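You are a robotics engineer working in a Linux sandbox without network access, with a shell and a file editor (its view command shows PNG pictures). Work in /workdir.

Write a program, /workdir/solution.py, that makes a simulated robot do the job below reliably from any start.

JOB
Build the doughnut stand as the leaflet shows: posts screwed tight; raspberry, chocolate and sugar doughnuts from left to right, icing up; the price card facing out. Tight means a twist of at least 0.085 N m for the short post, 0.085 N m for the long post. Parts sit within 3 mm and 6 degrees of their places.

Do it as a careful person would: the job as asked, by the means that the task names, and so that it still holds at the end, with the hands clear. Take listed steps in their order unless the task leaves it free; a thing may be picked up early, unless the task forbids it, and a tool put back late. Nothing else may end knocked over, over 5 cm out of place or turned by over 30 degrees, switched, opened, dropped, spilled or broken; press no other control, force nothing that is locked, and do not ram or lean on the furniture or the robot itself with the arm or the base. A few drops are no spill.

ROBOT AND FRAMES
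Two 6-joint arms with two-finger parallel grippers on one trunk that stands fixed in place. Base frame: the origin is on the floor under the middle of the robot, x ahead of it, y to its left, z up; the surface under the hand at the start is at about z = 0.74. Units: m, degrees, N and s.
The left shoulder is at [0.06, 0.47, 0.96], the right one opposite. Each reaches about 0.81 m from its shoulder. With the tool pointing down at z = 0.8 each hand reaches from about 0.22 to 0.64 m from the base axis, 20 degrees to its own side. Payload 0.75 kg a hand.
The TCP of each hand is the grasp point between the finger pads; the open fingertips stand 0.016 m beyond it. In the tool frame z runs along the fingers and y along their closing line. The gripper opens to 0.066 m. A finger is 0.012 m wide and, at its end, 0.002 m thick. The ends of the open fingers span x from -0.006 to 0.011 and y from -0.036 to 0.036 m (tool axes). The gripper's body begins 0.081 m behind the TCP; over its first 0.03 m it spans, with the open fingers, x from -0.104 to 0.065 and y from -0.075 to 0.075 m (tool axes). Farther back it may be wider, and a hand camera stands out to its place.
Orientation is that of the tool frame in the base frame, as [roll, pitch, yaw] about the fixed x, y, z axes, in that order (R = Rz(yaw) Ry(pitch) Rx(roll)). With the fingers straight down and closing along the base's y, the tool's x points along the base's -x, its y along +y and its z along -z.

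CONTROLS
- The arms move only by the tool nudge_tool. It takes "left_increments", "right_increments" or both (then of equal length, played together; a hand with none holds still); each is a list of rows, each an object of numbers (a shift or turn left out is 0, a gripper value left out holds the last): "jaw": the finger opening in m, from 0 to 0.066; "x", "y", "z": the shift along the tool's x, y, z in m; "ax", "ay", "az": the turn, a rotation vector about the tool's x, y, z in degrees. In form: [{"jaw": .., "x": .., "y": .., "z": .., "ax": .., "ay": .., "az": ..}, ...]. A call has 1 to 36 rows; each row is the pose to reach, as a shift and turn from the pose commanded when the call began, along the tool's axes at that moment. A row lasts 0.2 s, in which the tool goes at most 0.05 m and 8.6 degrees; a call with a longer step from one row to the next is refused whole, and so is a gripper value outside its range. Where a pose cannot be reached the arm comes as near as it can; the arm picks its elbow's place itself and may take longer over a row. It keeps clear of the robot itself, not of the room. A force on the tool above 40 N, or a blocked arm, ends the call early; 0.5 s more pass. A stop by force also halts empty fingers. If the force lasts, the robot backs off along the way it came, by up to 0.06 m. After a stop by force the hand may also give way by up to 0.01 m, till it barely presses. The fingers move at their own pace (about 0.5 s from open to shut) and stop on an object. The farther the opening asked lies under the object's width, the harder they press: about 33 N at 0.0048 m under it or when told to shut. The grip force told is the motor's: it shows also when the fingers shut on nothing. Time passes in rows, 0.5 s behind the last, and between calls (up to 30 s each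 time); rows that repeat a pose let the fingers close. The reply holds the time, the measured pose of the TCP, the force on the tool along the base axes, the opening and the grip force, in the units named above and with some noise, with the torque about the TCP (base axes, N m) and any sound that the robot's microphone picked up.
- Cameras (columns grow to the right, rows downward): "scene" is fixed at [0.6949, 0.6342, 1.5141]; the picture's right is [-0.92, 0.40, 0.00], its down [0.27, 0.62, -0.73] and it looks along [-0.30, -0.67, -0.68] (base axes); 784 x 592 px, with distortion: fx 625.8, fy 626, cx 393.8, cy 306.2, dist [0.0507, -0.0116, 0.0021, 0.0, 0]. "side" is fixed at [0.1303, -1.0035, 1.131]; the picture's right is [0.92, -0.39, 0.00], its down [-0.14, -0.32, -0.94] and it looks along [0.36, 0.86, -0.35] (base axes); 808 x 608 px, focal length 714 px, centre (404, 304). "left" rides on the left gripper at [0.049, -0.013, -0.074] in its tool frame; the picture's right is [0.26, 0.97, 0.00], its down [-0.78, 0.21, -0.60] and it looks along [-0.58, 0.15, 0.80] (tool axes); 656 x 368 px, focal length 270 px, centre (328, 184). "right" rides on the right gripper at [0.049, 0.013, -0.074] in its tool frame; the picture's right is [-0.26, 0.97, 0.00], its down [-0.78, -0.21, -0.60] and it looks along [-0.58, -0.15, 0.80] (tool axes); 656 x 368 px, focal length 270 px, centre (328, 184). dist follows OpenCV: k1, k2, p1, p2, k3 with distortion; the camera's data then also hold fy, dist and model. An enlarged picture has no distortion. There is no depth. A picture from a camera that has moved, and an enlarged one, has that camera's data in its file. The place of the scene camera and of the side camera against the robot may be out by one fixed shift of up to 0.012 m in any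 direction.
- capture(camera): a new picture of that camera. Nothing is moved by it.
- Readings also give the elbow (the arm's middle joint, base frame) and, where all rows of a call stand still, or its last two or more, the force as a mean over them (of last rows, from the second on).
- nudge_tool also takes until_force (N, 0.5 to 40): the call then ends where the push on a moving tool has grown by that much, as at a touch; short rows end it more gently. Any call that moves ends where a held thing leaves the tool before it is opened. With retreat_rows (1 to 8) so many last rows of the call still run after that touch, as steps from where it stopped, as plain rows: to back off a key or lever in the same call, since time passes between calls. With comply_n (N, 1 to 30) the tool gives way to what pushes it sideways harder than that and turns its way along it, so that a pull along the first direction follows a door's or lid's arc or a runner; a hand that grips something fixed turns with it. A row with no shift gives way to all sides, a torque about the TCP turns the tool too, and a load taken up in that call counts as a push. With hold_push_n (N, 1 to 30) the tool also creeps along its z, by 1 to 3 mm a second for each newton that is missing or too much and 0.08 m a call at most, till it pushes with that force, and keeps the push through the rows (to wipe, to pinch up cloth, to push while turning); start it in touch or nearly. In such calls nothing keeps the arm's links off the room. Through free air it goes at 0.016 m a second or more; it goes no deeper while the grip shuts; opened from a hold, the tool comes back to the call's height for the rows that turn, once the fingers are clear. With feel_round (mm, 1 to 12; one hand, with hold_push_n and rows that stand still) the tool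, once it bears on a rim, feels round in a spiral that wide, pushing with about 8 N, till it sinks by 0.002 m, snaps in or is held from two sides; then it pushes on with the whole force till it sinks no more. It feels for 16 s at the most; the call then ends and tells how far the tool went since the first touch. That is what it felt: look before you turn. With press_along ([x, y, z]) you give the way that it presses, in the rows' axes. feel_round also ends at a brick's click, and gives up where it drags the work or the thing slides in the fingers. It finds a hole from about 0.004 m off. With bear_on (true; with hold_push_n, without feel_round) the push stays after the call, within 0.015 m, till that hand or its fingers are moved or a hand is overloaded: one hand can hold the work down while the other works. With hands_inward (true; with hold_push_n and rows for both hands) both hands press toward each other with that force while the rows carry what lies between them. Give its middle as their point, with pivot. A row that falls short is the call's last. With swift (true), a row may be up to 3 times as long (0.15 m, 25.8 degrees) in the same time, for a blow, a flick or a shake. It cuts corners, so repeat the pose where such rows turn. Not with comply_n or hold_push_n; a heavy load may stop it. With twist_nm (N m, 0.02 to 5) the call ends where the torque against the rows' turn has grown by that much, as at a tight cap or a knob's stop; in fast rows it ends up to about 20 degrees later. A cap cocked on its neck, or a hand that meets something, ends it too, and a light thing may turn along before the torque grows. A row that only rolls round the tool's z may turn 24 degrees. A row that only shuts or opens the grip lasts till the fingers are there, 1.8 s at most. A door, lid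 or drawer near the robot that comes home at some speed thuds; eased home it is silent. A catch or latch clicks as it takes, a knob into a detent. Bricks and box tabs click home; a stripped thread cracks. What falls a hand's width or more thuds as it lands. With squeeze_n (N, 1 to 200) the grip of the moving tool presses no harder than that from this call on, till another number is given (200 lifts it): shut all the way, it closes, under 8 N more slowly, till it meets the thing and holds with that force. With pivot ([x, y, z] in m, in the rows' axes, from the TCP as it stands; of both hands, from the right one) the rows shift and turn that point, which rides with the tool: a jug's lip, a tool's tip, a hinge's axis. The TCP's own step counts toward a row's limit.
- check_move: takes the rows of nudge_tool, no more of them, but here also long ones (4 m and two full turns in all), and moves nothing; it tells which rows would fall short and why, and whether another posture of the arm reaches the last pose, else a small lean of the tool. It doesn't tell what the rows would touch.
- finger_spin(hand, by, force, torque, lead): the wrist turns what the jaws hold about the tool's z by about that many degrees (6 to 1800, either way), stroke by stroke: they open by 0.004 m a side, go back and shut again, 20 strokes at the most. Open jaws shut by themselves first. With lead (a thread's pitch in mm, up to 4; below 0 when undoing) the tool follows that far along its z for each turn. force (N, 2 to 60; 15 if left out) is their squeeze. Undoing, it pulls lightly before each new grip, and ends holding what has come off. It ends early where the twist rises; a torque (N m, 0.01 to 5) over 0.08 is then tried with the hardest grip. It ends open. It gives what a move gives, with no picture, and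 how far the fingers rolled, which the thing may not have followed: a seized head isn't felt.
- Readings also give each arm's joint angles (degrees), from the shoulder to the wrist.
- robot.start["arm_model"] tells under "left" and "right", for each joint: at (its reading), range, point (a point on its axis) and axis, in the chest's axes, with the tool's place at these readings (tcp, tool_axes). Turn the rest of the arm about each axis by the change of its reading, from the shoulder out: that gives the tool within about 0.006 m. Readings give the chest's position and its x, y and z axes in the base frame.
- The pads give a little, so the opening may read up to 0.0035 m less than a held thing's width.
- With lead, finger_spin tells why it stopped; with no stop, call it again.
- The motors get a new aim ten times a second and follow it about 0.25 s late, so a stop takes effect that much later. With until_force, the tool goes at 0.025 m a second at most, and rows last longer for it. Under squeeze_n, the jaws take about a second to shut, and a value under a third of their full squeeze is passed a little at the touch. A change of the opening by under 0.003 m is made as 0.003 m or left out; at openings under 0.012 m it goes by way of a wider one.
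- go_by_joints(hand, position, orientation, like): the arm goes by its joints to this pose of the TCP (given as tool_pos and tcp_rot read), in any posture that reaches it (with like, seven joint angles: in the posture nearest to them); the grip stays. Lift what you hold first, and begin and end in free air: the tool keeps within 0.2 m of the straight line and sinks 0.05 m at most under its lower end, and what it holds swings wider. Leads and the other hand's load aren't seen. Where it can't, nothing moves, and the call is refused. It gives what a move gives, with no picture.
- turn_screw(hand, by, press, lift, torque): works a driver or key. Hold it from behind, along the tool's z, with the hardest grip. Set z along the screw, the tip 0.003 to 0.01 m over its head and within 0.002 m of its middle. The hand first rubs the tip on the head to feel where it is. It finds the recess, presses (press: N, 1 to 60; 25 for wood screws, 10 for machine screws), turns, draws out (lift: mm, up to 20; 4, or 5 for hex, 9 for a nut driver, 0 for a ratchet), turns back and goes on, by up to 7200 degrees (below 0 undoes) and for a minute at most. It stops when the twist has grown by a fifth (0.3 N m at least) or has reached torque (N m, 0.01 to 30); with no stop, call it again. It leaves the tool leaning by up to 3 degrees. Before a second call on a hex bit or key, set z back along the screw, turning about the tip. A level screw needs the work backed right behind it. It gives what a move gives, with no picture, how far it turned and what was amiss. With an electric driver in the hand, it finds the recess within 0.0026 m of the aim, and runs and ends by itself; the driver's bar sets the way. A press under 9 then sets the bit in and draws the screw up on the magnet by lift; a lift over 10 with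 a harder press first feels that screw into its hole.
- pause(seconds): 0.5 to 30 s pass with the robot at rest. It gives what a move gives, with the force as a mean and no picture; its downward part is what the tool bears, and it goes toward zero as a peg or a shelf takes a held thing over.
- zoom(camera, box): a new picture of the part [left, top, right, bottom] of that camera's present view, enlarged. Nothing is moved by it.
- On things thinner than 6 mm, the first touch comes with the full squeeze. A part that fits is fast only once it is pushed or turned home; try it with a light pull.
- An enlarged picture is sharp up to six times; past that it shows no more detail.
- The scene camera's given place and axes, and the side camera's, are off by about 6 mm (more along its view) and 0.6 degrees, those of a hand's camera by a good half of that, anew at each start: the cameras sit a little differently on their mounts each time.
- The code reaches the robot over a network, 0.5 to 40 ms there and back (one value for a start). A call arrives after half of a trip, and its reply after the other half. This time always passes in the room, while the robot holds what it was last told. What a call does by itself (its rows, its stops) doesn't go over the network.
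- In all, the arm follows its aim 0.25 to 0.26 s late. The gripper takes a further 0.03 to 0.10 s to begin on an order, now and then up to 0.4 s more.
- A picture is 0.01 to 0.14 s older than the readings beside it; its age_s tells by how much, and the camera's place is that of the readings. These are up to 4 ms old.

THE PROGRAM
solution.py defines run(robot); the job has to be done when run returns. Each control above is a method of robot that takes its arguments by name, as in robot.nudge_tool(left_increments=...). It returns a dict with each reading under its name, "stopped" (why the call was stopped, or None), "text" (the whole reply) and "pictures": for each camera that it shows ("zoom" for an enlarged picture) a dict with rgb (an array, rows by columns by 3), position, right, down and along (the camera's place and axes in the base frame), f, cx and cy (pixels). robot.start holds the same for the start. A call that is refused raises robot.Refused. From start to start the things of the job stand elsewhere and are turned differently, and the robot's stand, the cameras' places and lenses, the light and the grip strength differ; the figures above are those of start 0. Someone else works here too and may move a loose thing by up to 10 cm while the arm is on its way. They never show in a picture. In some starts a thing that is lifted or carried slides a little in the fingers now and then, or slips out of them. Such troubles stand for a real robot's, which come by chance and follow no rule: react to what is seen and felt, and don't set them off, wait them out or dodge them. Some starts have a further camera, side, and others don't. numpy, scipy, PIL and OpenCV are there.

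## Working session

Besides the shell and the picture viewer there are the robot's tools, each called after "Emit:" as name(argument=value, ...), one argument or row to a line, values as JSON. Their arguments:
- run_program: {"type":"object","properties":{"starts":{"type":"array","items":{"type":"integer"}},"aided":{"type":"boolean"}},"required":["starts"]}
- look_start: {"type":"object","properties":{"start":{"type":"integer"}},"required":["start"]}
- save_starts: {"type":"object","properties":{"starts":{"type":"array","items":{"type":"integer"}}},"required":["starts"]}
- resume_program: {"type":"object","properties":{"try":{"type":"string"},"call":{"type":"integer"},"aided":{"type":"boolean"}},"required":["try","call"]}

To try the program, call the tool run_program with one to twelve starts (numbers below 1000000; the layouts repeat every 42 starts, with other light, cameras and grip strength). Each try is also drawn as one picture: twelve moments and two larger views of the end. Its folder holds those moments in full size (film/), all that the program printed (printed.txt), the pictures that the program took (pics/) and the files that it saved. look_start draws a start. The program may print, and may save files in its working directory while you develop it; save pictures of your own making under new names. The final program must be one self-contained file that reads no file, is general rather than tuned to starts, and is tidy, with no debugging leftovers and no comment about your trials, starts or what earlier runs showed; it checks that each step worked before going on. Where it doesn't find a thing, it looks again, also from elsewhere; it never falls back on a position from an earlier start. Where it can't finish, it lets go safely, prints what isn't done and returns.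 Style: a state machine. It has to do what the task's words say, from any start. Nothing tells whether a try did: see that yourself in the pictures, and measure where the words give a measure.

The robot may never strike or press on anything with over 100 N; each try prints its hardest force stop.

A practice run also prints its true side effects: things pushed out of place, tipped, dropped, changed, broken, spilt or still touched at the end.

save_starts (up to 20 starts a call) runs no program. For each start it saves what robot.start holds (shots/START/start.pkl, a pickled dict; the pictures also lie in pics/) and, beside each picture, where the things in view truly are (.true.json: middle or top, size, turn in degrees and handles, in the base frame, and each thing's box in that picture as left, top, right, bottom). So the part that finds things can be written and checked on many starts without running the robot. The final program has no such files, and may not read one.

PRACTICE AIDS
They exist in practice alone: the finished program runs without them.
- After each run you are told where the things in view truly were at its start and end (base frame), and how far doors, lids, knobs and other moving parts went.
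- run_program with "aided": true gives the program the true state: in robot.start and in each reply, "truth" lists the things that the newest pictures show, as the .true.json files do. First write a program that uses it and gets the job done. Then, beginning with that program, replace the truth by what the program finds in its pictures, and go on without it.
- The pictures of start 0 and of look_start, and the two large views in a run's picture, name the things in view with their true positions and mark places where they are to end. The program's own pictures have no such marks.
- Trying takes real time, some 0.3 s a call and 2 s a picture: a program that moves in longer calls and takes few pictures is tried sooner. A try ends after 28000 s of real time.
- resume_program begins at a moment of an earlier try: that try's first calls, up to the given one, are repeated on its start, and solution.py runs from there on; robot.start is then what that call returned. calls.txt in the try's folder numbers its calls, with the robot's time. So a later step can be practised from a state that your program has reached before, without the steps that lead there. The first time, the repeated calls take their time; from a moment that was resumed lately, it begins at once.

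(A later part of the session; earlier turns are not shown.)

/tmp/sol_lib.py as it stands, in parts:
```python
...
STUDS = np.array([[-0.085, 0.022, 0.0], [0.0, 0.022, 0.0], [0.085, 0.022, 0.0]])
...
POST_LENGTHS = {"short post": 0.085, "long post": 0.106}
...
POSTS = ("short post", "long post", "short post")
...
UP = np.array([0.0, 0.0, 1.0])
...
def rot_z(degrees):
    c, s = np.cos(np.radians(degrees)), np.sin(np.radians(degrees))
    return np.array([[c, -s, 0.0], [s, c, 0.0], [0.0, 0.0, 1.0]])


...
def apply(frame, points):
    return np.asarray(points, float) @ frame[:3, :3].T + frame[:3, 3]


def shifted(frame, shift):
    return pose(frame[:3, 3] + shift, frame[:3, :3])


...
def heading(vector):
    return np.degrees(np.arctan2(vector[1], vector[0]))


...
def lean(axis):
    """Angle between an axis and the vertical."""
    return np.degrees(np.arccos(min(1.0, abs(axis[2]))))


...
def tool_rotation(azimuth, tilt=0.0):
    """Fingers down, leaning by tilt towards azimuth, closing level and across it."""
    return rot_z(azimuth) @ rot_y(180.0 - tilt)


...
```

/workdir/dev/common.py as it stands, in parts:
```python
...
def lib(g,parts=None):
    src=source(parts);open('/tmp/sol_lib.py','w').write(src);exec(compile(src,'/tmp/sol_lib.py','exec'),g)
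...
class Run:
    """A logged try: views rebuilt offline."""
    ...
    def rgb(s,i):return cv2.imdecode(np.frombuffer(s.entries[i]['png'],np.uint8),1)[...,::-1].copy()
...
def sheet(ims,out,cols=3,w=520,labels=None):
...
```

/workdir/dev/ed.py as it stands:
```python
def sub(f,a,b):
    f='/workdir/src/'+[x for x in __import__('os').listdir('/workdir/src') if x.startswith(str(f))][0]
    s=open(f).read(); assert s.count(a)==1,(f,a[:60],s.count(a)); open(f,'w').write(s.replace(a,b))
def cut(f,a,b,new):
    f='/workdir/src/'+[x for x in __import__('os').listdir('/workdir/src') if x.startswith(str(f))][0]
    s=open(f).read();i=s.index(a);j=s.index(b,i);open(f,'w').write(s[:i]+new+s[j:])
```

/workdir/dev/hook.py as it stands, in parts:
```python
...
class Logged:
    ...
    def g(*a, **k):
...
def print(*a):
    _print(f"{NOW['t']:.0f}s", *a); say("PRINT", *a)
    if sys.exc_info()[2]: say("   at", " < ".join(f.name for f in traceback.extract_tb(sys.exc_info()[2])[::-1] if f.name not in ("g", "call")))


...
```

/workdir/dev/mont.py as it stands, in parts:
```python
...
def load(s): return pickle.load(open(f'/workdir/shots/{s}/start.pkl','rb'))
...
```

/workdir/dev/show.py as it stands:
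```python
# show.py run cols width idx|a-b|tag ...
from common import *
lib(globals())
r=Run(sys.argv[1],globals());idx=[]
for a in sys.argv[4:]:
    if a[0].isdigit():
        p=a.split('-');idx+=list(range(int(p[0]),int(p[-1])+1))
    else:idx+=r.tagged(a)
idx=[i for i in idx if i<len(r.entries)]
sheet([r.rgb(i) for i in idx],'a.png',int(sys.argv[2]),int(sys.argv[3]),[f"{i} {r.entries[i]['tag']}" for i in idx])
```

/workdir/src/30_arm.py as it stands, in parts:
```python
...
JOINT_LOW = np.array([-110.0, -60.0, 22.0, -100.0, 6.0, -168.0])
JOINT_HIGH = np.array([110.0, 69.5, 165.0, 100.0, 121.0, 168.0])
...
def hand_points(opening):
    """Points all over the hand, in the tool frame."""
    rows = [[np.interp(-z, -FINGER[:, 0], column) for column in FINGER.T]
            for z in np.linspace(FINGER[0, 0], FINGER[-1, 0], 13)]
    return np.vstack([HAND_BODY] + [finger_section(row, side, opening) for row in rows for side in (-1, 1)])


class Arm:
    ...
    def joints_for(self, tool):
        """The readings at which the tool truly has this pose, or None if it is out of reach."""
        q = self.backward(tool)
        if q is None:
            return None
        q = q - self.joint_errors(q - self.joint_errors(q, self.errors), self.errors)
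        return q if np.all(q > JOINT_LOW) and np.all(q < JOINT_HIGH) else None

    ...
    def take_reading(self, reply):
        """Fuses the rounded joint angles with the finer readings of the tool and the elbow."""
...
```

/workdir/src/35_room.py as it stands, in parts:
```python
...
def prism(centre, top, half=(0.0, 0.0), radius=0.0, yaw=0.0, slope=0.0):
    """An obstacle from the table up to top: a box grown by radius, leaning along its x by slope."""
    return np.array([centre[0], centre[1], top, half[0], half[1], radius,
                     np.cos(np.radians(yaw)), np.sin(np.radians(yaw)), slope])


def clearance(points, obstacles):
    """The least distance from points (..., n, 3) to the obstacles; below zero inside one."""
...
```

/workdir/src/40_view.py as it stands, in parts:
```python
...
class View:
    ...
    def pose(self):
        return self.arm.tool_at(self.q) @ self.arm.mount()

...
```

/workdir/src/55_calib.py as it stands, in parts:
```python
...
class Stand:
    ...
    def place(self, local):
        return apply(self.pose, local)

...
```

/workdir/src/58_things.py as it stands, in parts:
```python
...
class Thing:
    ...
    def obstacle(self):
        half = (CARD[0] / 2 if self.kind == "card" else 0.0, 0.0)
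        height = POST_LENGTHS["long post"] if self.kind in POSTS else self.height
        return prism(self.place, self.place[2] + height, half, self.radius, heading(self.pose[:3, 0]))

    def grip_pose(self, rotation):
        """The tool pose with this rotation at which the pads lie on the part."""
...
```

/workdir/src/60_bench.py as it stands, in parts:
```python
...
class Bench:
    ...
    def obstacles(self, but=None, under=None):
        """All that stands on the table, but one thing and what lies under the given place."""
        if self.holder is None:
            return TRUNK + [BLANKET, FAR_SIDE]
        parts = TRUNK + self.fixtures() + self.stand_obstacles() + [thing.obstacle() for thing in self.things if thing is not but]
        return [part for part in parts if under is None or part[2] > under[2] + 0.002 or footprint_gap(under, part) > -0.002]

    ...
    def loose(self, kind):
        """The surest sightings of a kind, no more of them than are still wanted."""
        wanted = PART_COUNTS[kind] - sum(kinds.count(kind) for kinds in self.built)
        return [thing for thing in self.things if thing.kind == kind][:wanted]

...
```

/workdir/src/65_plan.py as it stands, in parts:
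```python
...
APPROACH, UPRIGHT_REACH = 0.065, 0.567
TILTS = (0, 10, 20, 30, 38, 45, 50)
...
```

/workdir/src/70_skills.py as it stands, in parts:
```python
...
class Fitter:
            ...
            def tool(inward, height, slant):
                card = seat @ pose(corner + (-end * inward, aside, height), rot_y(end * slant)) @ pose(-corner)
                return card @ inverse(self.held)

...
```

```bash
cd /workdir/dev; cat > t43.py <<'EOF'
from common import *
lib(globals())
D={ # run: base, discs by stud, rings by stud bottom-up
'033_start0':((365,1,-59),[(341,85),(384,12),(428,-60)],[[(341,86),(338,87),(342,85)],[(383,13),(384,14),(384,13),(384,12)],[(428,-61),(428,-60),(427,-60)]]),
'033_start6':((440,138,-99),[(475,219),(462,134),(449,50)],[[(474,219),(476,219),(475,219)],[(464,133),(461,133),(464,135),(463,138)],[(447,50),(446,51),(447,51)]]),
'033_start7':((386,75,1),[(300,95),(385,96),(471,98)],[[(300,94),(301,95),(300,94)],[(386,95),(386,96),(387,97),(385,99)],[(472,99),(472,97),(471,100)]]),
'033_start9':((420,100,14),[(332,102),(415,121),(497,142)],[[(333,101),(332,100),(333,99)],[(417,121),(413,122),(415,121),(414,124)],[(499,142),(498,141),(498,143)]]),
'033_start10':((411,94,36),[(329,63),(397,112),(468,161)],[[(329,62),(329,61),(329,62)],[(397,111),(399,112),(400,111),(398,113)],[(469,162),(467,163),(467,160)]]),
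'033_start11':((415,157,-11),[(336,195),(419,178),(503,163)],[[(337,197),(335,198),(336,197)],[(420,182),(419,178),(419,177),(419,178)],[(503,162),(504,163),(504,164)]]),
'033_start15':((378,15,138),[(425,-58),(363,-1),(300,55)],[[(427,-60),(428,-61),(427,-55)],[(363,-1),(363,-2),(363,0),(362,-1)],[(298,54),(298,55),(299,55)]])}
for name,(b,discs,rings) in D.items():
    r=Run(name,globals());base=pose((b[0],b[1],0),rot_z(b[2]));st=apply(base,STUDS*1e3)[:,:2];ref=(st+np.array(discs))/2
    flat=[(s,k,np.array(p)-ref[s]) for s in range(3) for k,p in enumerate(rings[s])]
    # releases: nudge calls with jaw 0.066 & squeeze 3 after a thread_ring view
    out=[];tag=None;held=None
    for e in r.log:
        if e['kind']=='view':tag=e['tag'];hand=e['hand'];err=e['errors']
        if e['kind']=='note' and e.get('held') is True:held=e
        if e['kind']=='call' and e['name']=='nudge_tool' and tag=='thread_ring' and e['kw'].get('squeeze_n')==3 and e['kw'][hand+'_increments'][0]['jaw']>0.06:
            a=r.arms[hand];a.errors=err;a.take_reading(e['reply']);out.append((hand,a.tool,held));tag=None
    print(name,len(out))
    for (s,k,d),(hand,T,h) in zip(flat,out):
        y=T[:2,1]/np.linalg.norm(T[:2,1]);x=np.array([y[1],-y[0]]);x*=np.sign(x@T[:2,0])
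        c=(T@h['found'])[:3,3]*1e3
        print(f"  s{s}k{k} {hand[0]} tilt {lean(T[:3,2]):2.0f} err {np.linalg.norm(d):.1f} x {d@x:5.1f} y {d@y:5.1f} | believed x {(c[:2]-ref[s])@x:5.1f} y {(c[:2]-ref[s])@y:5.1f} drop {c[2]-777-21*k:4.1f} heldx {h['found'][0,3]*1e3:5.1f} d {(h['found']-h['guess'])[0,3]*1e3:4.1f} s {h['support']:.2f}")
EOF
python3 t43.py
```

```text
033_start0 7
  s0k0 l tilt 19 err 1.0 x   0.4 y   0.9 | believed x   3.6 y   7.8 drop  1.9 heldx   7.7 d -0.0 s 0.70
  s0k1 l tilt 16 err 3.2 x   3.1 y  -0.7 | believed x   2.0 y   6.0 drop  2.8 heldx   5.8 d -0.1 s 0.63
  s0k2 r tilt 10 err 1.5 x  -0.6 y  -1.3 | believed x  36.1 y -74.2 drop -22.7 heldx   6.3 d  0.1 s 0.67
  s1k0 r tilt 11 err 1.2 x  -0.5 y   1.1 | believed x  -6.4 y  -2.8 drop 44.9 heldx   6.3 d  0.4 s 0.46
  s1k1 r tilt  2 err 1.8 x  -1.8 y  -0.4 | believed x  74.8 y -35.2 drop -13.0 heldx   1.2 d -0.3 s 0.69
  s1k2 r tilt  1 err 0.8 x  -0.8 y  -0.2 | believed x  75.1 y -34.3 drop -18.3 heldx   3.3 d  0.0 s 0.53
  s1k3 r tilt  3 err 0.2 x   0.2 y  -0.0 | believed x  80.8 y -19.9 drop -18.1 heldx   3.5 d  0.1 s 0.51
033_start6 9
  s0k0 l tilt  9 err 1.0 x   0.7 y  -0.7 | believed x   6.7 y  -4.8 drop  3.1 heldx   5.5 d -0.4 s 0.72
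  s0k1 l tilt 11 err 1.0 x  -0.5 y   0.9 | believed x   8.1 y  -2.6 drop  2.7 heldx   5.0 d -0.1 s 0.68
  s0k2 l tilt  9 err 0.2 x   0.2 y   0.2 | believed x   7.2 y  -3.3 drop  1.1 heldx   4.6 d -0.1 s 0.68
  s1k0 l tilt 19 err 2.5 x  -2.0 y   1.5 | believed x   5.3 y  -3.9 drop 20.6 heldx   7.1 d  0.2 s 0.69
  s1k1 l tilt  9 err 1.5 x  -0.6 y  -1.4 | believed x   5.5 y  -3.1 drop  2.7 heldx   4.9 d  0.2 s 0.70
  s1k2 l tilt 12 err 2.3 x  -0.9 y   2.1 | believed x   6.5 y  -2.5 drop  2.0 heldx   5.4 d -0.8 s 0.60
  s1k3 l tilt  9 err 3.9 x  -3.3 y   2.0 | believed x  67.9 y -49.6 drop -53.6 heldx   3.5 d -0.7 s 0.72
  s2k0 l tilt  9 err 1.7 x   1.5 y   0.9 | believed x   2.2 y   4.7 drop 27.6 heldx   4.9 d -0.3 s 0.67
  s2k1 l tilt 10 err 2.8 x   1.9 y   2.0 | believed x   3.4 y   6.8 drop 23.7 heldx   5.2 d -0.6 s 0.65
033_start7 10
  s0k0 r tilt 16 err 1.3 x   1.2 y  -0.3 | believed x   1.1 y  -7.5 drop  2.4 heldx   4.7 d  0.1 s 0.64
  s0k1 r tilt 13 err 0.7 x  -0.1 y  -0.7 | believed x   0.4 y  -6.2 drop  3.9 heldx   6.3 d -0.4 s 0.65
  s0k2 r tilt 19 err 1.3 x   1.2 y  -0.4 | believed x   0.0 y  -6.5 drop  3.7 heldx   6.6 d -0.1 s 0.40
  s1k0 l tilt 20 err 1.7 x  -1.3 y  -1.0 | believed x  -7.7 y   0.5 drop 20.6 heldx   8.7 d  0.6 s 0.63
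  s1k1 l tilt  9 err 0.9 x   0.1 y   0.9 | believed x   2.0 y   7.5 drop  8.0 heldx   5.0 d  0.2 s 0.51
  s1k2 l tilt 14 err 1.8 x  -0.7 y   1.6 | believed x  -6.6 y   2.5 drop  3.6 heldx   6.8 d  0.2 s 0.52
  s1k3 l tilt  9 err 2.5 x   2.5 y  -0.3 | believed x  -3.3 y   6.9 drop  3.0 heldx   5.0 d -0.3 s 0.58
  s2k0 l tilt  8 err 1.4 x   1.4 y   0.2 | believed x   1.9 y   7.1 drop  8.4 heldx   5.3 d -0.2 s 0.93
  s2k1 l tilt  4 err 1.7 x   0.4 y   1.7 | believed x   2.5 y   7.8 drop  1.8 heldx   4.6 d -0.1 s 0.86
  s2k2 l tilt  7 err 1.8 x   1.5 y  -1.0 | believed x  -0.1 y   6.0 drop  1.5 heldx   4.0 d  0.0 s 0.86
033_start9 10
  s0k0 r tilt 20 err 1.0 x  -0.0 y  -1.0 | believed x  -1.6 y  -4.8 drop  1.3 heldx   8.3 d  0.0 s 0.59
  s0k1 r tilt 15 err 1.4 x   1.3 y  -0.5 | believed x  -2.6 y  -5.6 drop  0.3 heldx   6.3 d  0.3 s 0.64
  s0k2 r tilt 24 err 2.6 x   1.8 y  -1.8 | believed x  -2.4 y  -5.1 drop  2.8 heldx   8.4 d  0.2 s 0.46
  s1k0 l tilt 18 err 2.2 x  -2.1 y   0.4 | believed x  -6.0 y   3.3 drop 19.6 heldx   7.0 d  0.1 s 0.73
  s1k1 l tilt  7 err 2.0 x  -0.1 y  -2.0 | believed x   5.4 y   3.9 drop  8.4 heldx   5.3 d  0.5 s 0.56
  s1k2 l tilt 13 err 0.2 x  -0.2 y   0.1 | believed x   2.9 y   6.1 drop  2.8 heldx   4.4 d  0.2 s 0.64
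  s1k3 l tilt  9 err 2.9 x   2.9 y   0.4 | believed x   0.4 y   7.9 drop  2.1 heldx   5.6 d  0.4 s 0.52
  s2k0 l tilt  8 err 1.9 x   1.2 y   1.5 | believed x   6.1 y   3.2 drop  4.6 heldx   4.9 d -0.3 s 0.93
  s2k1 l tilt  4 err 1.3 x  -0.0 y   1.3 | believed x   7.2 y   2.6 drop  5.0 heldx   3.8 d  0.1 s 0.71
  s2k2 l tilt  8 err 1.4 x   1.4 y   0.1 | believed x   6.5 y   2.7 drop  2.6 heldx   5.5 d -0.2 s 0.92
033_start10 10
  s0k0 r tilt 10 err 0.4 x   0.4 y  -0.0 | believed x   1.3 y   0.9 drop -0.8 heldx   4.1 d  0.0 s 0.69
  s0k1 r tilt 11 err 1.4 x   1.3 y  -0.7 | believed x  -1.3 y   1.1 drop  2.6 heldx   3.7 d -0.6 s 0.53
  s0k2 r tilt  8 err 0.4 x   0.4 y  -0.0 | believed x  -2.7 y   0.8 drop  5.8 heldx   4.9 d -0.4 s 0.62
  s1k0 l tilt 19 err 1.0 x  -1.0 y  -0.3 | believed x   3.0 y  -0.4 drop 20.1 heldx   5.8 d  0.1 s 0.58
  s1k1 l tilt  9 err 1.5 x   0.2 y   1.5 | believed x   2.4 y   0.6 drop  3.5 heldx   5.4 d  0.2 s 0.57
  s1k2 l tilt 14 err 2.6 x  -2.2 y   1.5 | believed x   2.5 y   1.0 drop  3.1 heldx   4.8 d -0.0 s 0.67
  s1k3 l tilt  9 err 1.2 x   0.6 y   1.0 | believed x   2.9 y   1.4 drop  4.3 heldx   4.7 d -0.5 s 0.53
  s2k0 l tilt  8 err 1.7 x   1.2 y   1.2 | believed x   1.6 y  -1.5 drop 10.3 heldx   3.7 d -0.1 s 0.83
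  s2k1 l tilt  4 err 1.7 x   1.3 y  -1.1 | believed x   1.8 y  -2.2 drop  1.7 heldx   2.1 d -0.2 s 0.72
  s2k2 l tilt 10 err 1.4 x  -1.4 y  -0.3 | believed x   2.2 y  -0.3 drop  1.7 heldx   2.4 d -0.4 s 0.82
033_start11 9
  s0k0 r tilt 18 err 2.4 x  -2.4 y  -0.1 | believed x  91.9 y -39.3 drop  3.4 heldx   6.8 d  0.2 s 0.43
  s0k1 r tilt 15 err 3.2 x  -2.4 y   2.2 | believed x  93.3 y -38.9 drop  3.2 heldx   6.1 d  0.0 s 0.49
  s0k2 l tilt 10 err 2.1 x   1.7 y   1.3 | believed x -82.1 y -60.6 drop  4.3 heldx   4.1 d -0.7 s 0.55
  s1k0 l tilt 18 err 3.8 x   0.1 y   3.8 | believed x -11.6 y -62.9 drop 20.6 heldx   7.1 d  0.1 s 0.68
  s1k1 l tilt  1 err 0.3 x  -0.3 y  -0.0 | believed x   3.6 y  -1.5 drop 24.2 heldx   4.7 d  0.8 s 0.51
  s1k2 l tilt  2 err 1.3 x  -1.3 y   0.3 | believed x   2.7 y  -1.1 drop 23.9 heldx   5.5 d  1.4 s 0.57
  s1k3 l tilt  0 err 0.3 x  -0.2 y   0.2 | believed x  74.6 y  41.2 drop -53.6 heldx   4.1 d -0.0 s 0.81
  s2k0 l tilt  6 err 0.7 x   0.1 y   0.7 | believed x   0.7 y  -2.5 drop 23.6 heldx   1.8 d -0.1 s 0.57
  s2k1 l tilt  3 err 1.2 x   1.2 y   0.3 | believed x   1.5 y  -2.5 drop 24.3 heldx   2.1 d -0.1 s 0.69
033_start15 10
  s0k0 r tilt  3 err 2.3 x   2.2 y  -0.6 | believed x   0.3 y   1.7 drop  8.8 heldx   3.6 d  0.0 s 0.83
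  s0k1 r tilt  2 err 3.7 x   2.8 y  -2.3 | believed x   0.7 y   1.4 drop  6.2 heldx   3.1 d  0.1 s 0.57
  s0k2 r tilt  9 err 3.4 x  -3.3 y  -0.6 | believed x   0.8 y   0.3 drop  7.1 heldx   5.8 d -0.3 s 0.59
  s1k0 r tilt  0 err 0.2 x  -0.1 y   0.2 | believed x  -0.0 y   2.2 drop 21.7 heldx   4.0 d  0.0 s 0.75
  s1k1 r tilt  1 err 0.8 x   0.8 y   0.1 | believed x   1.2 y   2.1 drop  6.8 heldx   4.0 d  0.4 s 0.57
  s1k2 r tilt  1 err 1.2 x  -1.1 y   0.4 | believed x   0.6 y   1.2 drop  2.1 heldx   2.7 d -0.1 s 0.62
  s1k3 r tilt  1 err 1.2 x   0.5 y   1.1 | believed x   1.4 y   1.7 drop  5.5 heldx   2.9 d -0.6 s 0.59
  s2k0 r tilt  4 err 2.4 x   2.0 y  -1.3 | believed x   1.4 y   0.1 drop  4.9 heldx   3.9 d -0.1 s 0.79
  s2k1 r tilt 19 err 2.1 x   2.1 y   0.1 | believed x   1.8 y   0.2 drop  3.6 heldx   4.8 d -0.1 s 0.64
  s2k2 r tilt  2 err 1.1 x   1.0 y  -0.3 | believed x   2.3 y   0.6 drop  7.1 heldx   2.1 d -0.5 s 0.73
```

```bash
cd /workdir; grep -A60 "insert_card" runs/033_start9/trace.txt | grep -v veins | head -40; echo; grep -v "veins\|   fit\|held \|== call\|press\|picked\|find_base" runs/033_start14/trace.txt | head -30
```

```text
1513s c992 v150 insert_card
1529s c996 v151    held card [-0.5  0.  -0.3] [-0.   0.1  0. ] s0.98
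1531s c998 v152 find_base
1548s c1008 v153    press 3.9 of 5.0 [ 0.9 -1.2]
1553s c1014 v153    press 5.7 of 7.0 [-0.1 -0.6]
1556s c1017 v153    play 1.4
1559s c1020 v153 == call 1020 INSPECT

0s c0 v-1 survey
28s c21 v8 calibrate
78s c39 v16 calibrated 1.29 8
112s c59 v25 calibrate
152s c77 v33 calibrated 1.36 16
152s c77 v33 bench {'disc': 3, 'card': 1, 'raspberry': 3, 'chocolate': 4, 'sugar': 3, 'short post': 2, 'long post': 1} ['long post', 'short post', 'short post'] base [514.4  38.6] -80
152s c77 v33 drag right [-29.   -7.8   0. ] tilt 35
175s c89 v34    hauled [525.1 -57.3 790.5] [12.3, 1.6, -8.9] 0.0053
182s c94 v35    base [500.7  31.2] -87
182s c94 v35 drag right [-37.5  65.    0. ] tilt 20
204s c114 v36    hauled [487.8  11.1 793.2] [-2.7, -16.8, -9.1] 0.0055
210s c119 v37    base [469.3 100.2] -93
210s c119 v37 drag left [-35.   60.6   0. ] tilt 20
239s c138 v38    hauled [453.4  74.  789.6] [6.0, -15.0, -13.9] 0.0053
245s c143 v39    base [448.2 162. ] -100
245s c143 v39 pick left disc [460. 344. 740.] tilt 0 az -80
256s c152 v42 fit_disc 0
277s c175 v43 ferry
280s c177 v44 pick left disc [644. 128. 740.] tilt 30 az -30
291s c186 v47 set_down [484. 384. 740.]
302s c192 v47 pick left disc [486.2 383.3 740. ] tilt 0 az -50
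311s c201 v50 fit_disc 1
331s c220 v51 PRINT Setback in DISCS: no disc can be brought to the stand
331s c220 v51    at fetch < discs < work
336s c223 v51 survey
389s c263 v70 bench {'disc': 1, 'card': 1, 'raspberry': 3, 'chocolate': 4, 'sugar': 3, 'short post': 2, 'long post': 1} ['long post', 'short post', 'short post'] base [447.4 161.4] -100
389s c263 v70 PRINT Setback in DISCS: no disc can be brought to the stand
389s c263 v70    at fetch < discs < work
395s c266 v70 survey
451s c306 v89 bench {'disc': 1, 'card': 1, 'raspberry': 3, 'chocolate': 4, 'sugar': 3, 'short post': 2, 'long post': 1} ['long post', 'short post', 'short post'] base [447.5 161. ] -100
```

```bash
cd /workdir/dev; python3 show.py 033_start9 3 520 insert_card inspect; for s in 0 6 7 10 11 15; do echo start $s; grep -A60 "insert_card" ../runs/033_start$s/trace.txt | grep "press\|play" | cut -d' ' -f4- | tr '\n' ';'; echo; done
```

```text
start 0
   press 4.3 of 5.0 [ 0.  -1.7];   press 4.0 of 7.0 [ 1.  -2.3];   play 4.6;   press 5.4 of 5.0 [-0.4 -0. ];   press 6.0 of 7.0 [ 0.5 -1.5];   play 0.8;
start 6
   press 4.4 of 5.0 [ 1.  -0.1];   press 2.6 of 7.0 [1.7 0.8];   press 4.2 of 5.0 [ 0.1 -0.6];   press 2.5 of 7.0 [2.9 0.9];   press 2.9 of 5.0 [ 1.1 -1.3];   press 2.7 of 7.0 [ 3.  -0.5];   press 3.2 of 5.0 [-0.5  0.1];   press 6.1 of 7.0 [ 0.5 -0.2];   play 1.5;
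start 7
   press 4.7 of 5.0 [0.5 0.2];   press 6.9 of 7.0 [ 0.7 -0.4];   play 1.4;
start 10
   press 4.1 of 5.0 [0.2 0. ];   press 6.7 of 7.0 [ 0.4 -0.3];   play 1.6;
start 11
   press 5.1 of 5.0 [-0.4  0.1];   press 6.8 of 7.0 [ 0.1 -0. ];   play 0.6;
start 15
   press 4.6 of 5.0 [-0.6 -0.1];   press 6.5 of 7.0 [ 0.2 -0.1];   play 1.7;
```

View /workdir/out/a.png

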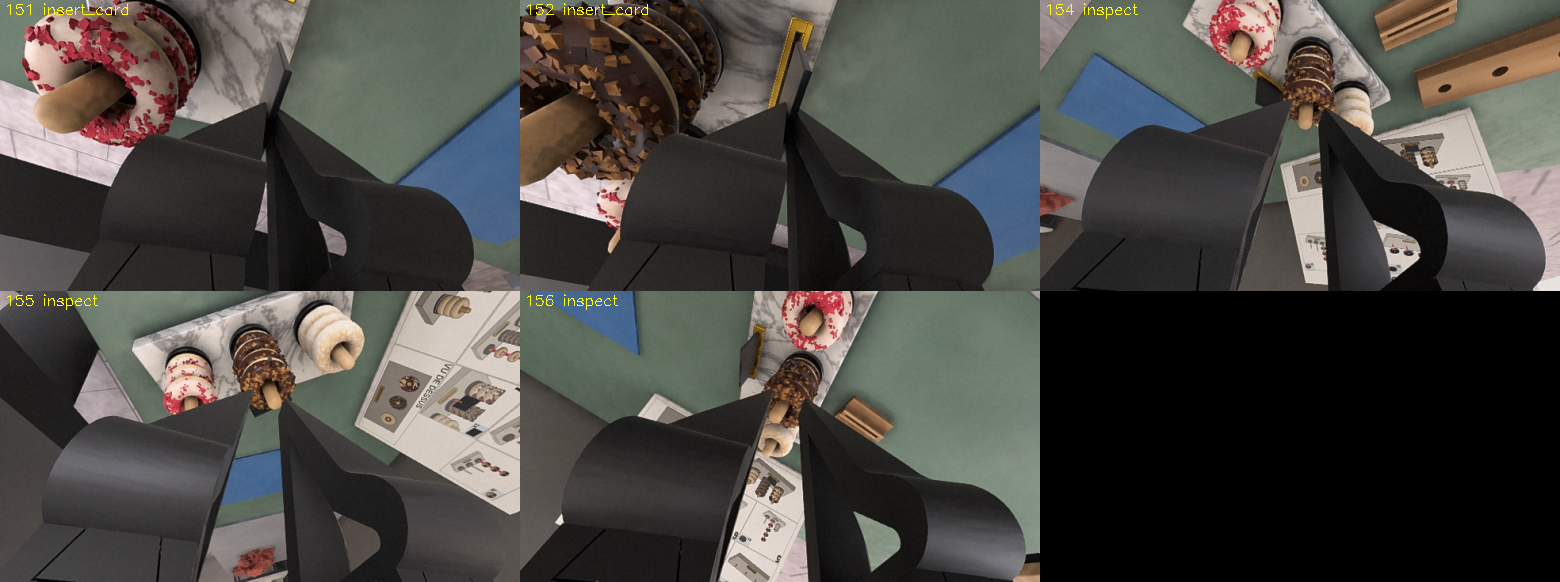

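```bash
cd /workdir/dev; cat > /tmp/a.py <<'EOF'
from common import *
lib(globals())
r=Run('033_start9',globals())
a=r.rgb(156)[20:150,230:380];b=r.rgb(154)[60:170,240:370]
f=cv2.imread(r.path+'/film/11_1577s.png')[...,::-1];print(f.shape)
sheet([a,b,f],'a.png',3,520)
for c in r.calls:
    if 1004<c['n']<1022:
        A=r.arms['left'];rep=c['reply']
        if 'left_tool_pos' in rep:
            A.take_reading(rep);print(c['n'],c['name'],A.tool[:3,3]*1e3,rep['left_force'],rep['left_opening'],rep.get('sound'))
EOF
PYTHONPATH=. python3 /tmp/a.py
```

```text
Traceback (most recent call last):
  File "/tmp/a.py", line 1, in <module>
    from common import *
  File "/workdir/dev/common.py", line 13, in <module>
    import cv2
ModuleNotFoundError: No module named 'cv2'
```

View /workdir/out/a.png

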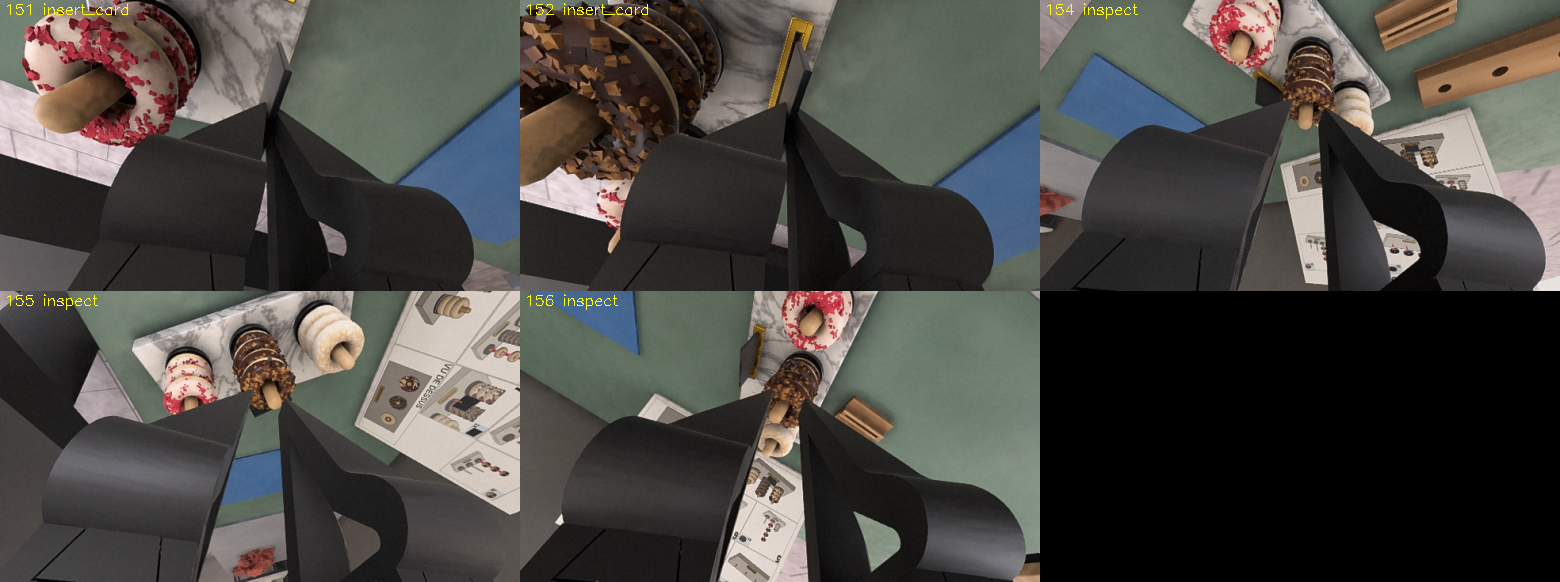

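```bash
cd /workdir/dev; cp /tmp/a.py a.py; python3 a.py
```

```text
(400, 640, 3)
1005 nudge_tool [434.88  56.64 827.51] [-2.5, 3.0, -0.5] 0.0022 None
1006 nudge_tool [435.25  56.   824.59] [1.2, -0.9, 1.7] 0.0022 None
1007 nudge_tool [434.54  56.29 822.2 ] [-3.6, 4.1, 1.6] 0.0022 None
1008 nudge_tool [435.63  55.38 824.36] [3.1, -4.7, -2.1] 0.0022 None
1009 nudge_tool [433.09  55.61 824.43] [5.2, -4.8, -2.3] 0.0022 None
1010 nudge_tool [434.3   55.95 822.98] [-4.3, 4.6, 0.8] 0.0022 None
1011 nudge_tool [434.96  55.73 821.71] [-5.6, 4.6, -0.8] 0.0022 None
1012 nudge_tool [435.75  56.22 820.82] [-5.6, 5.1, 1.7] 0.0022 None
1013 nudge_tool [436.68  56.07 820.94] [-5.4, 5.3, 1.1] 0.0022 None
1014 nudge_tool [437.97  56.56 819.16] [-3.4, 0.9, 4.0] 0.0022 None
1015 nudge_tool [438.2   56.08 819.16] [-6.6, 6.7, 1.7] 0.0022 None
1016 nudge_tool [437.2   57.71 819.66] [6.6, -6.7, -1.8] 0.0022 None
1017 nudge_tool [438.38  57.78 820.45] [-3.8, 3.9, 0.8] 0.0022 None
1018 nudge_tool [438.55  57.16 819.04] [-5.3, 3.3, 1.5] 0.0022 None
1019 nudge_tool [438.63  57.13 817.56] [2.4, -3.3, -1.1] 0.0151 None
1020 nudge_tool [438.74  57.67 851.42] [0.6, 0.6, -2.8] 0.0151 None
1021 nudge_tool [341.09 177.02 964.72] [3.5, -2.6, -0.2] 0.0151 None
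```

View /workdir/out/a.png

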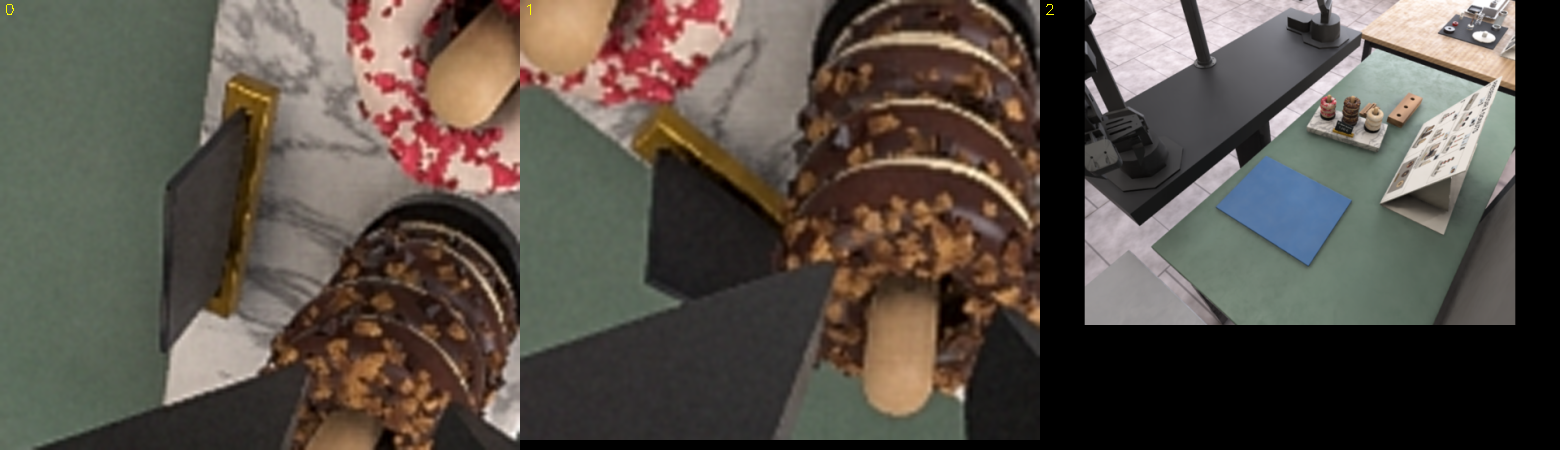

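```bash
cd /workdir; python3 - <<'EOF'
import json,glob
d=json.load(open(sorted(glob.glob('/workdir/shots/0/pics/*scene.true.json')+glob.glob('/workdir/shots/0/*scene.true.json'))[0]))
for t in (d if isinstance(d,list) else d.get('things',d)):
    if 'card' in str(t) or 'base' in str(t): print(t)
EOF
```

```text
{'name': 'marble stand base', 'centre': [0.43, -0.06, 0.762], 'size': [0.27, 0.13, 0.045], 'yaw': -79.0, 'tilt': 0, 'foot_top_z': [0.74, 0.785], 'box': [306, 281, 459, 416]}
{'name': 'price card', 'centre': [0.292, 0.256, 0.775], 'size': [0.06, 0.003, 0.046], 'yaw': -67.0, 'tilt': 0, 'foot_top_z': [0.752, 0.798], 'box': [537, 432, 580, 475]}
```

```bash
cd /workdir/dev; cat t16.py; cat > bench_of.py <<'EOF'
def bench_of(r,g,snap):
    arms=[r.arms['left'],r.arms['right']]
    for a,s in zip(arms,snap['arms']):a.errors=s['errors']
    b=g['Bench'](arms);d=dict(snap['bench']);b.stand.pose=d.pop('pose');d.pop('veins');b.things=[g['Thing'](k,p) for k,p in d.pop('things')]
    for t,e in zip(b.things,d.pop('extra',[])):vars(t).update(e)
    vars(b).update(d);return arms,b
EOF
cat > a.py <<'EOF'
from common import *
from bench_of import *
lib(globals())
r=Run('033_start14',globals())
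snap=[e for e in r.notes if e['what']=='snap'][-1]
arms,b=bench_of(r,globals(),snap)
t=b.loose('disc')[0];print(t.place,b.leaflet[:3,3],heading(b.leaflet[:3,0]),b.rack[:3,3],heading(b.rack[:3,0]))
obs=b.obstacles(but=t,under=t.place)
for tilt in TILTS+(55,60):
    res=[]
    for az in range(0,360,10):
        grip=t.grip_pose(tool_rotation(az,tilt));tools=[grip@pose((0,0,-k)) for k in(0,.02,APPROACH)]+[shifted(grip,.04*UP)]
        js=[arms[0].joints_for(x) for x in tools]
        if any(q is None for q in js):continue
        spare=np.minimum(js-JOINT_LOW-(0,0,6,0,0,0),JOINT_HIGH-js).min()
        P=np.array([apply(x,hand_points(.066)) for x in tools]);c=[clearance(P,[o]).min() for o in obs];k=int(np.argmin(c))
        res.append(f"{az}:{spare:.0f}/{c[k]*1e3:.0f}@{obs[k][0]*1e3:.0f},{obs[k][1]*1e3:.0f}")
    print(tilt,' '.join(res))
EOF
python3 a.py; python3 show.py 033_start14 2 656 2 3
```

```text
import t14
from t14 import *
t14.B=pickle.load(open('benches2.pkl','rb'))
for n in t14.B:
    arms,b=bench_of(n);o=f'{n}:';t0=time.time()
    steps=[('disc',k) for k in range(3)]+[(POSTS[k],k) for k in (1,0,2)]+[(FLAVOURS[k],k) for k in range(3) for _ in range(RING_COUNTS[k])]+[('card',None)]
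    for kind,k in steps:
        if kind=='card':target,hover=b.stand.pose@pose(SLOT+SLOT_FLOOR*UP),0.03
        else:
            z=MARBLE if kind=='disc' else MARBLE+.013 if kind in POSTS else b.stack_top(k);target=pose(np.r_[b.stand.place(STUDS[k])[:2],z])
            hover=0.04 if kind not in FLAVOURS else MARBLE+DISC_HEIGHT+POST_LENGTHS[POSTS[k]]+.02-z
        o+=' |'+kind[:2]
        for it in range(3):
            c,ch=cheapest((c,(a,t,r)) for a in arms for t in b.loose(kind) for c,r in [plan_fitting(a,b,t,target,hover)])
            if ch or kind in POSTS or kind=='card':break
            rec=min(arms,key=lambda a:flat_distance(a.shoulder,target[:3,3]))
            c,f=cheapest((c,(t,p)) for t in b.loose(kind) for c,p in [plan_ferry(arms,b,t,rec)])
            if not f:break
            f[0].pose=f[1][2];o+=f' F{f[1][0].hand[0]}{lean(f[1][1][:,2]):.0f}:{c:.0f}'
        if not ch:o+=' FAIL';continue
        a,t,r=ch;held=inverse(t.grip_pose(r))@t.pose;T=plan_put(a,b,t,held,target,hover)[1];drop=(T@held)[2,3]-target[2,3]
        o+=f' {a.hand[0]}{lean(r[:,2]):.0f}:{c:.1f}'+(f'd{drop*1e3:.0f}' if drop>.001 else '');b.things.remove(t)
        if k is not None:b.built[k].append(kind)
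    print(o,round(time.time()-t0))
[0.69 0.28 0.74] [0.74 0.03 0.74] -3.0000000000000004 [0.6  0.32 0.74] -93.46993771586891
0 
10 
20 0:2/-2@599,264 320:0/-5@603,324 330:2/-4@603,324 340:3/-2@603,324 350:3/-5@603,324
30 0:10/-2@599,264 10:8/-3@599,264 20:5/-5@599,264 30:0/-4@599,264 300:2/-5@603,324 310:6/-1@603,324 320:9/-6@599,264 330:11/-4@603,324 340:11/-2@603,324 350:11/-5@603,324
38 0:14/-6@599,264 10:12/-6@603,324 20:8/-4@599,264 30:4/-6@599,264 300:5/-5@606,384 310:9/-2@606,384 320:12/-6@599,264 330:14/-5@599,264 340:12/-4@599,264 350:13/-6@603,324
45 0:12/-6@599,264 10:13/-5@603,324 20:10/-5@603,324 30:5/-5@603,324 300:6/-6@606,384 310:11/-5@603,324 320:13/-7@599,264 330:10/-5@603,324 340:0/-5@603,324 350:3/-5@599,264
50 0:5/-13@603,324 10:13/-13@603,324 20:10/-13@603,324 30:5/-13@603,324 300:6/-13@603,324 310:11/-13@603,324 320:14/-13@603,324
55 10:5/-22@603,324 20:9/-22@603,324 30:4/-21@603,324 300:6/-16@603,324 310:10/-22@603,324
60 20:8/-25@603,324 30:3/-21@603,324 300:5/-21@603,324 310:4/-26@603,324
```

View /workdir/out/a.png

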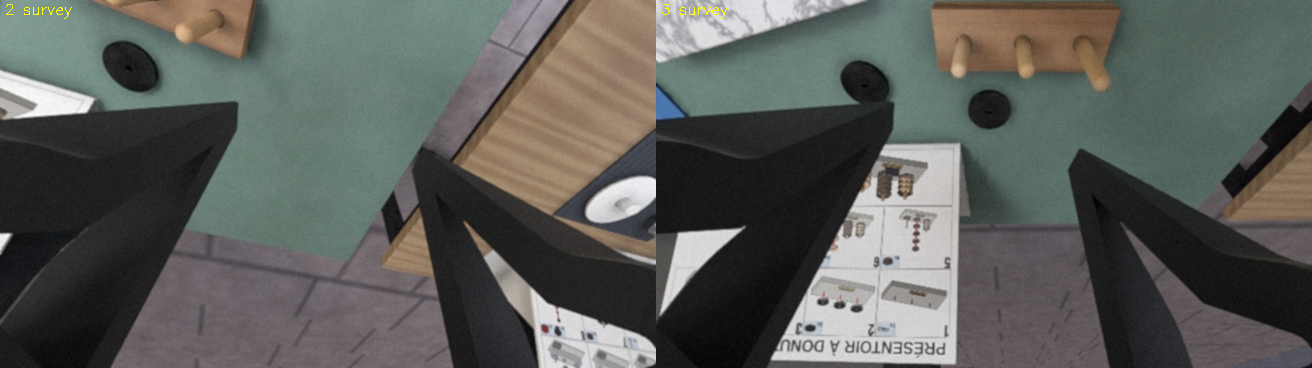

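```bash
cd /workdir/dev; cat > e.py <<'EOF'
from ed import *
sub(58,'''        height = POST_LENGTHS["long post"] if self.kind in POSTS else self.height
        return prism(self.place, self.place[2] + height, half''','''        return prism(self.place, self.place[2] + self.height, half''')
EOF
python3 e.py; cat t14.py | head -40; time python3 t16.py > /tmp/t16.txt 2>&1; grep -c . /tmp/t16.txt; grep FAIL /tmp/t16.txt | cut -c1-400; tail -3 /tmp/t16.txt | cut -c1-400
```

```text
from common import *
import time
lib(globals(),65)
B=pickle.load(open('benches.pkl','rb'))
def bench_of(n):
    r=Stub(n);arms=[Arm(r,'left'),Arm(r,'right')];b=Bench(arms);d=B[n]
    b.stand.pose=d['pose']
    for k in('rack','holder','leaflet','tray','margins','racked'):setattr(b,k,d[k])
    b.tray[2]=.743;b.things=[Thing(k,p) for k,p in d['things']];return arms,b
def draw(b,poses):
    im=np.full((420,600,3),60,np.uint8);S=600
    px=lambda p:(int(300-p[1]*S*0.8),int(420-(p[0]-0.1)*S*0.8))
    ed=MAP[np.abs(b.margins)<0.005]
    for p in ed:cv2.circle(im,px(p),0,(120,120,120))
    def box(o,c):
        R=np.array([[o[6],-o[7]],[o[7],o[6]]]);h=o[3:5]
        if h.max()==0:cv2.circle(im,px(o[:2]),int(o[5]*S*.8),c,1);return
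        cv2.polylines(im,[np.array([px(o[:2]+R@(h*s)) for s in((1,1),(1,-1),(-1,-1),(-1,1))])],True,c,1)
    for o in b.fixtures():box(o,(100,200,255))
    for t in b.things:box(t.obstacle(),(255,120,120))
    for k,P in enumerate(poses):box(prism(P[:3,3],0,SLAB[:2]/2,yaw=heading(P[:3,0])),(255,255,255) if k==0 else (0,255,0) if k==len(poses)-1 else (0,130,0))
    cv2.circle(im,px(SHOULDERS['left']),int(.567*S*.8),(255,255,0),1);return im
if __name__=='__main__':
  ims=[]
  for n in B:
    arms,b=bench_of(n);poses=[b.stand.pose];o=f'{n}:';t0=time.time()
    try:
      for it in range(14):
        P=b.stand.pose
        if out_of_reach(planar(P[:3,3]),planar(P[:3,0]),b.leaflet)<=0:o+=' OK';break
        arm,grip,shift,way,lane=plan_drag(arms,b)
        if way:
            c,(a,rot,spot)=plan_ferry(arms,b,way[0],arms[0 if way[0].kind=='disc' else 1],lane);way[0].pose=spot;o+=f' F({way[0].kind[:4]} {a.hand[0]} t{lean(rot[:,2]):.0f} c{c:.1f})';continue
        k=np.argmin(flat_distance(b.stand.place(STUDS),grip[:3,3]));L=np.linalg.norm(shift)
        c,t=dragged(planar(P[:3,3]),planar(P[:3,0]),planar(STUDS[k]),planar(shift)/L,round(L/.01))
        b.stand.pose=pose((c[-1].real,c[-1].imag,MARBLE),rot_z(np.angle(t[-1],deg=True)));poses.append(b.stand.pose);o+=f' D({arm.hand[0]} s{k} {L:.2f} t{lean(grip[:3,2]):.0f})'
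    except Setback as e:o+=' '+str(e)
    print(o,round(time.time()-t0,1));ims.append(draw(b,poses));B[n]=dict(B[n],pose=b.stand.pose,things=[(t.kind,t.pose) for t in b.things])
  sheet(ims,'a.png',4,450,list(B));pickle.dump(B,open('benches2.pkl','wb'))
8
12: |di l0:2.4 |di Fl20:4 l0:0.8 |di Fr45:9 l10:1.1 |lo l0:0.3 |sh l10:2.5 |sh l0:0.1 |ra r0:1.5d6 |ra r0:0.4 |ra r20:2.7 |ch r20:7.9d18 |ch r10:3.6d6 |ch r10:2.1 |ch r0:2.0 |su Fr0:5 Fr10:6 l30:6.4 |su r20:11.1d18 |su r20:9.5 |ca l0:3.7 15
19: |di l0:0.4 |di l0:0.1 |di l0:0.3 |lo l10:1.5 |sh l10:2.2 |sh l20:2.5 |ra r20:4.2 |ra r10:3.9 |ra r20:5.8 |ch Fr0:1 l10:7.9d18 |ch Fr0:1 l0:2.8d6 |ch Fr0:1 l0:1.1 |ch Fr0:1 l0:0.8 |su Fr0:1 l0:2.4d6 |su Fr0:1 l0:1.1 |su Fr0:1 l0:1.0 |ca l0:3.4 22
28: |di l0:0.1 |di l0:0.4 |di l0:0.7 |lo l0:0.4 |sh l0:0.1 |sh l10:1.8 |ra r30:4.3 |ra r30:5.2 |ra r30:5.1 |ch Fr0:1 l10:8.3d18 |ch Fr0:1 l0:3.7d6 |ch Fr0:1 l10:2.2 |ch Fr0:1 l0:1.7 |su Fr0:1 l10:3.3d6 |su Fr0:5 l0:2.2 |su Fr30:5 l10:1.9 |ca l0:3.0 21
real	2m16.367s
user	2m16.313s
sys	0m0.180s
```

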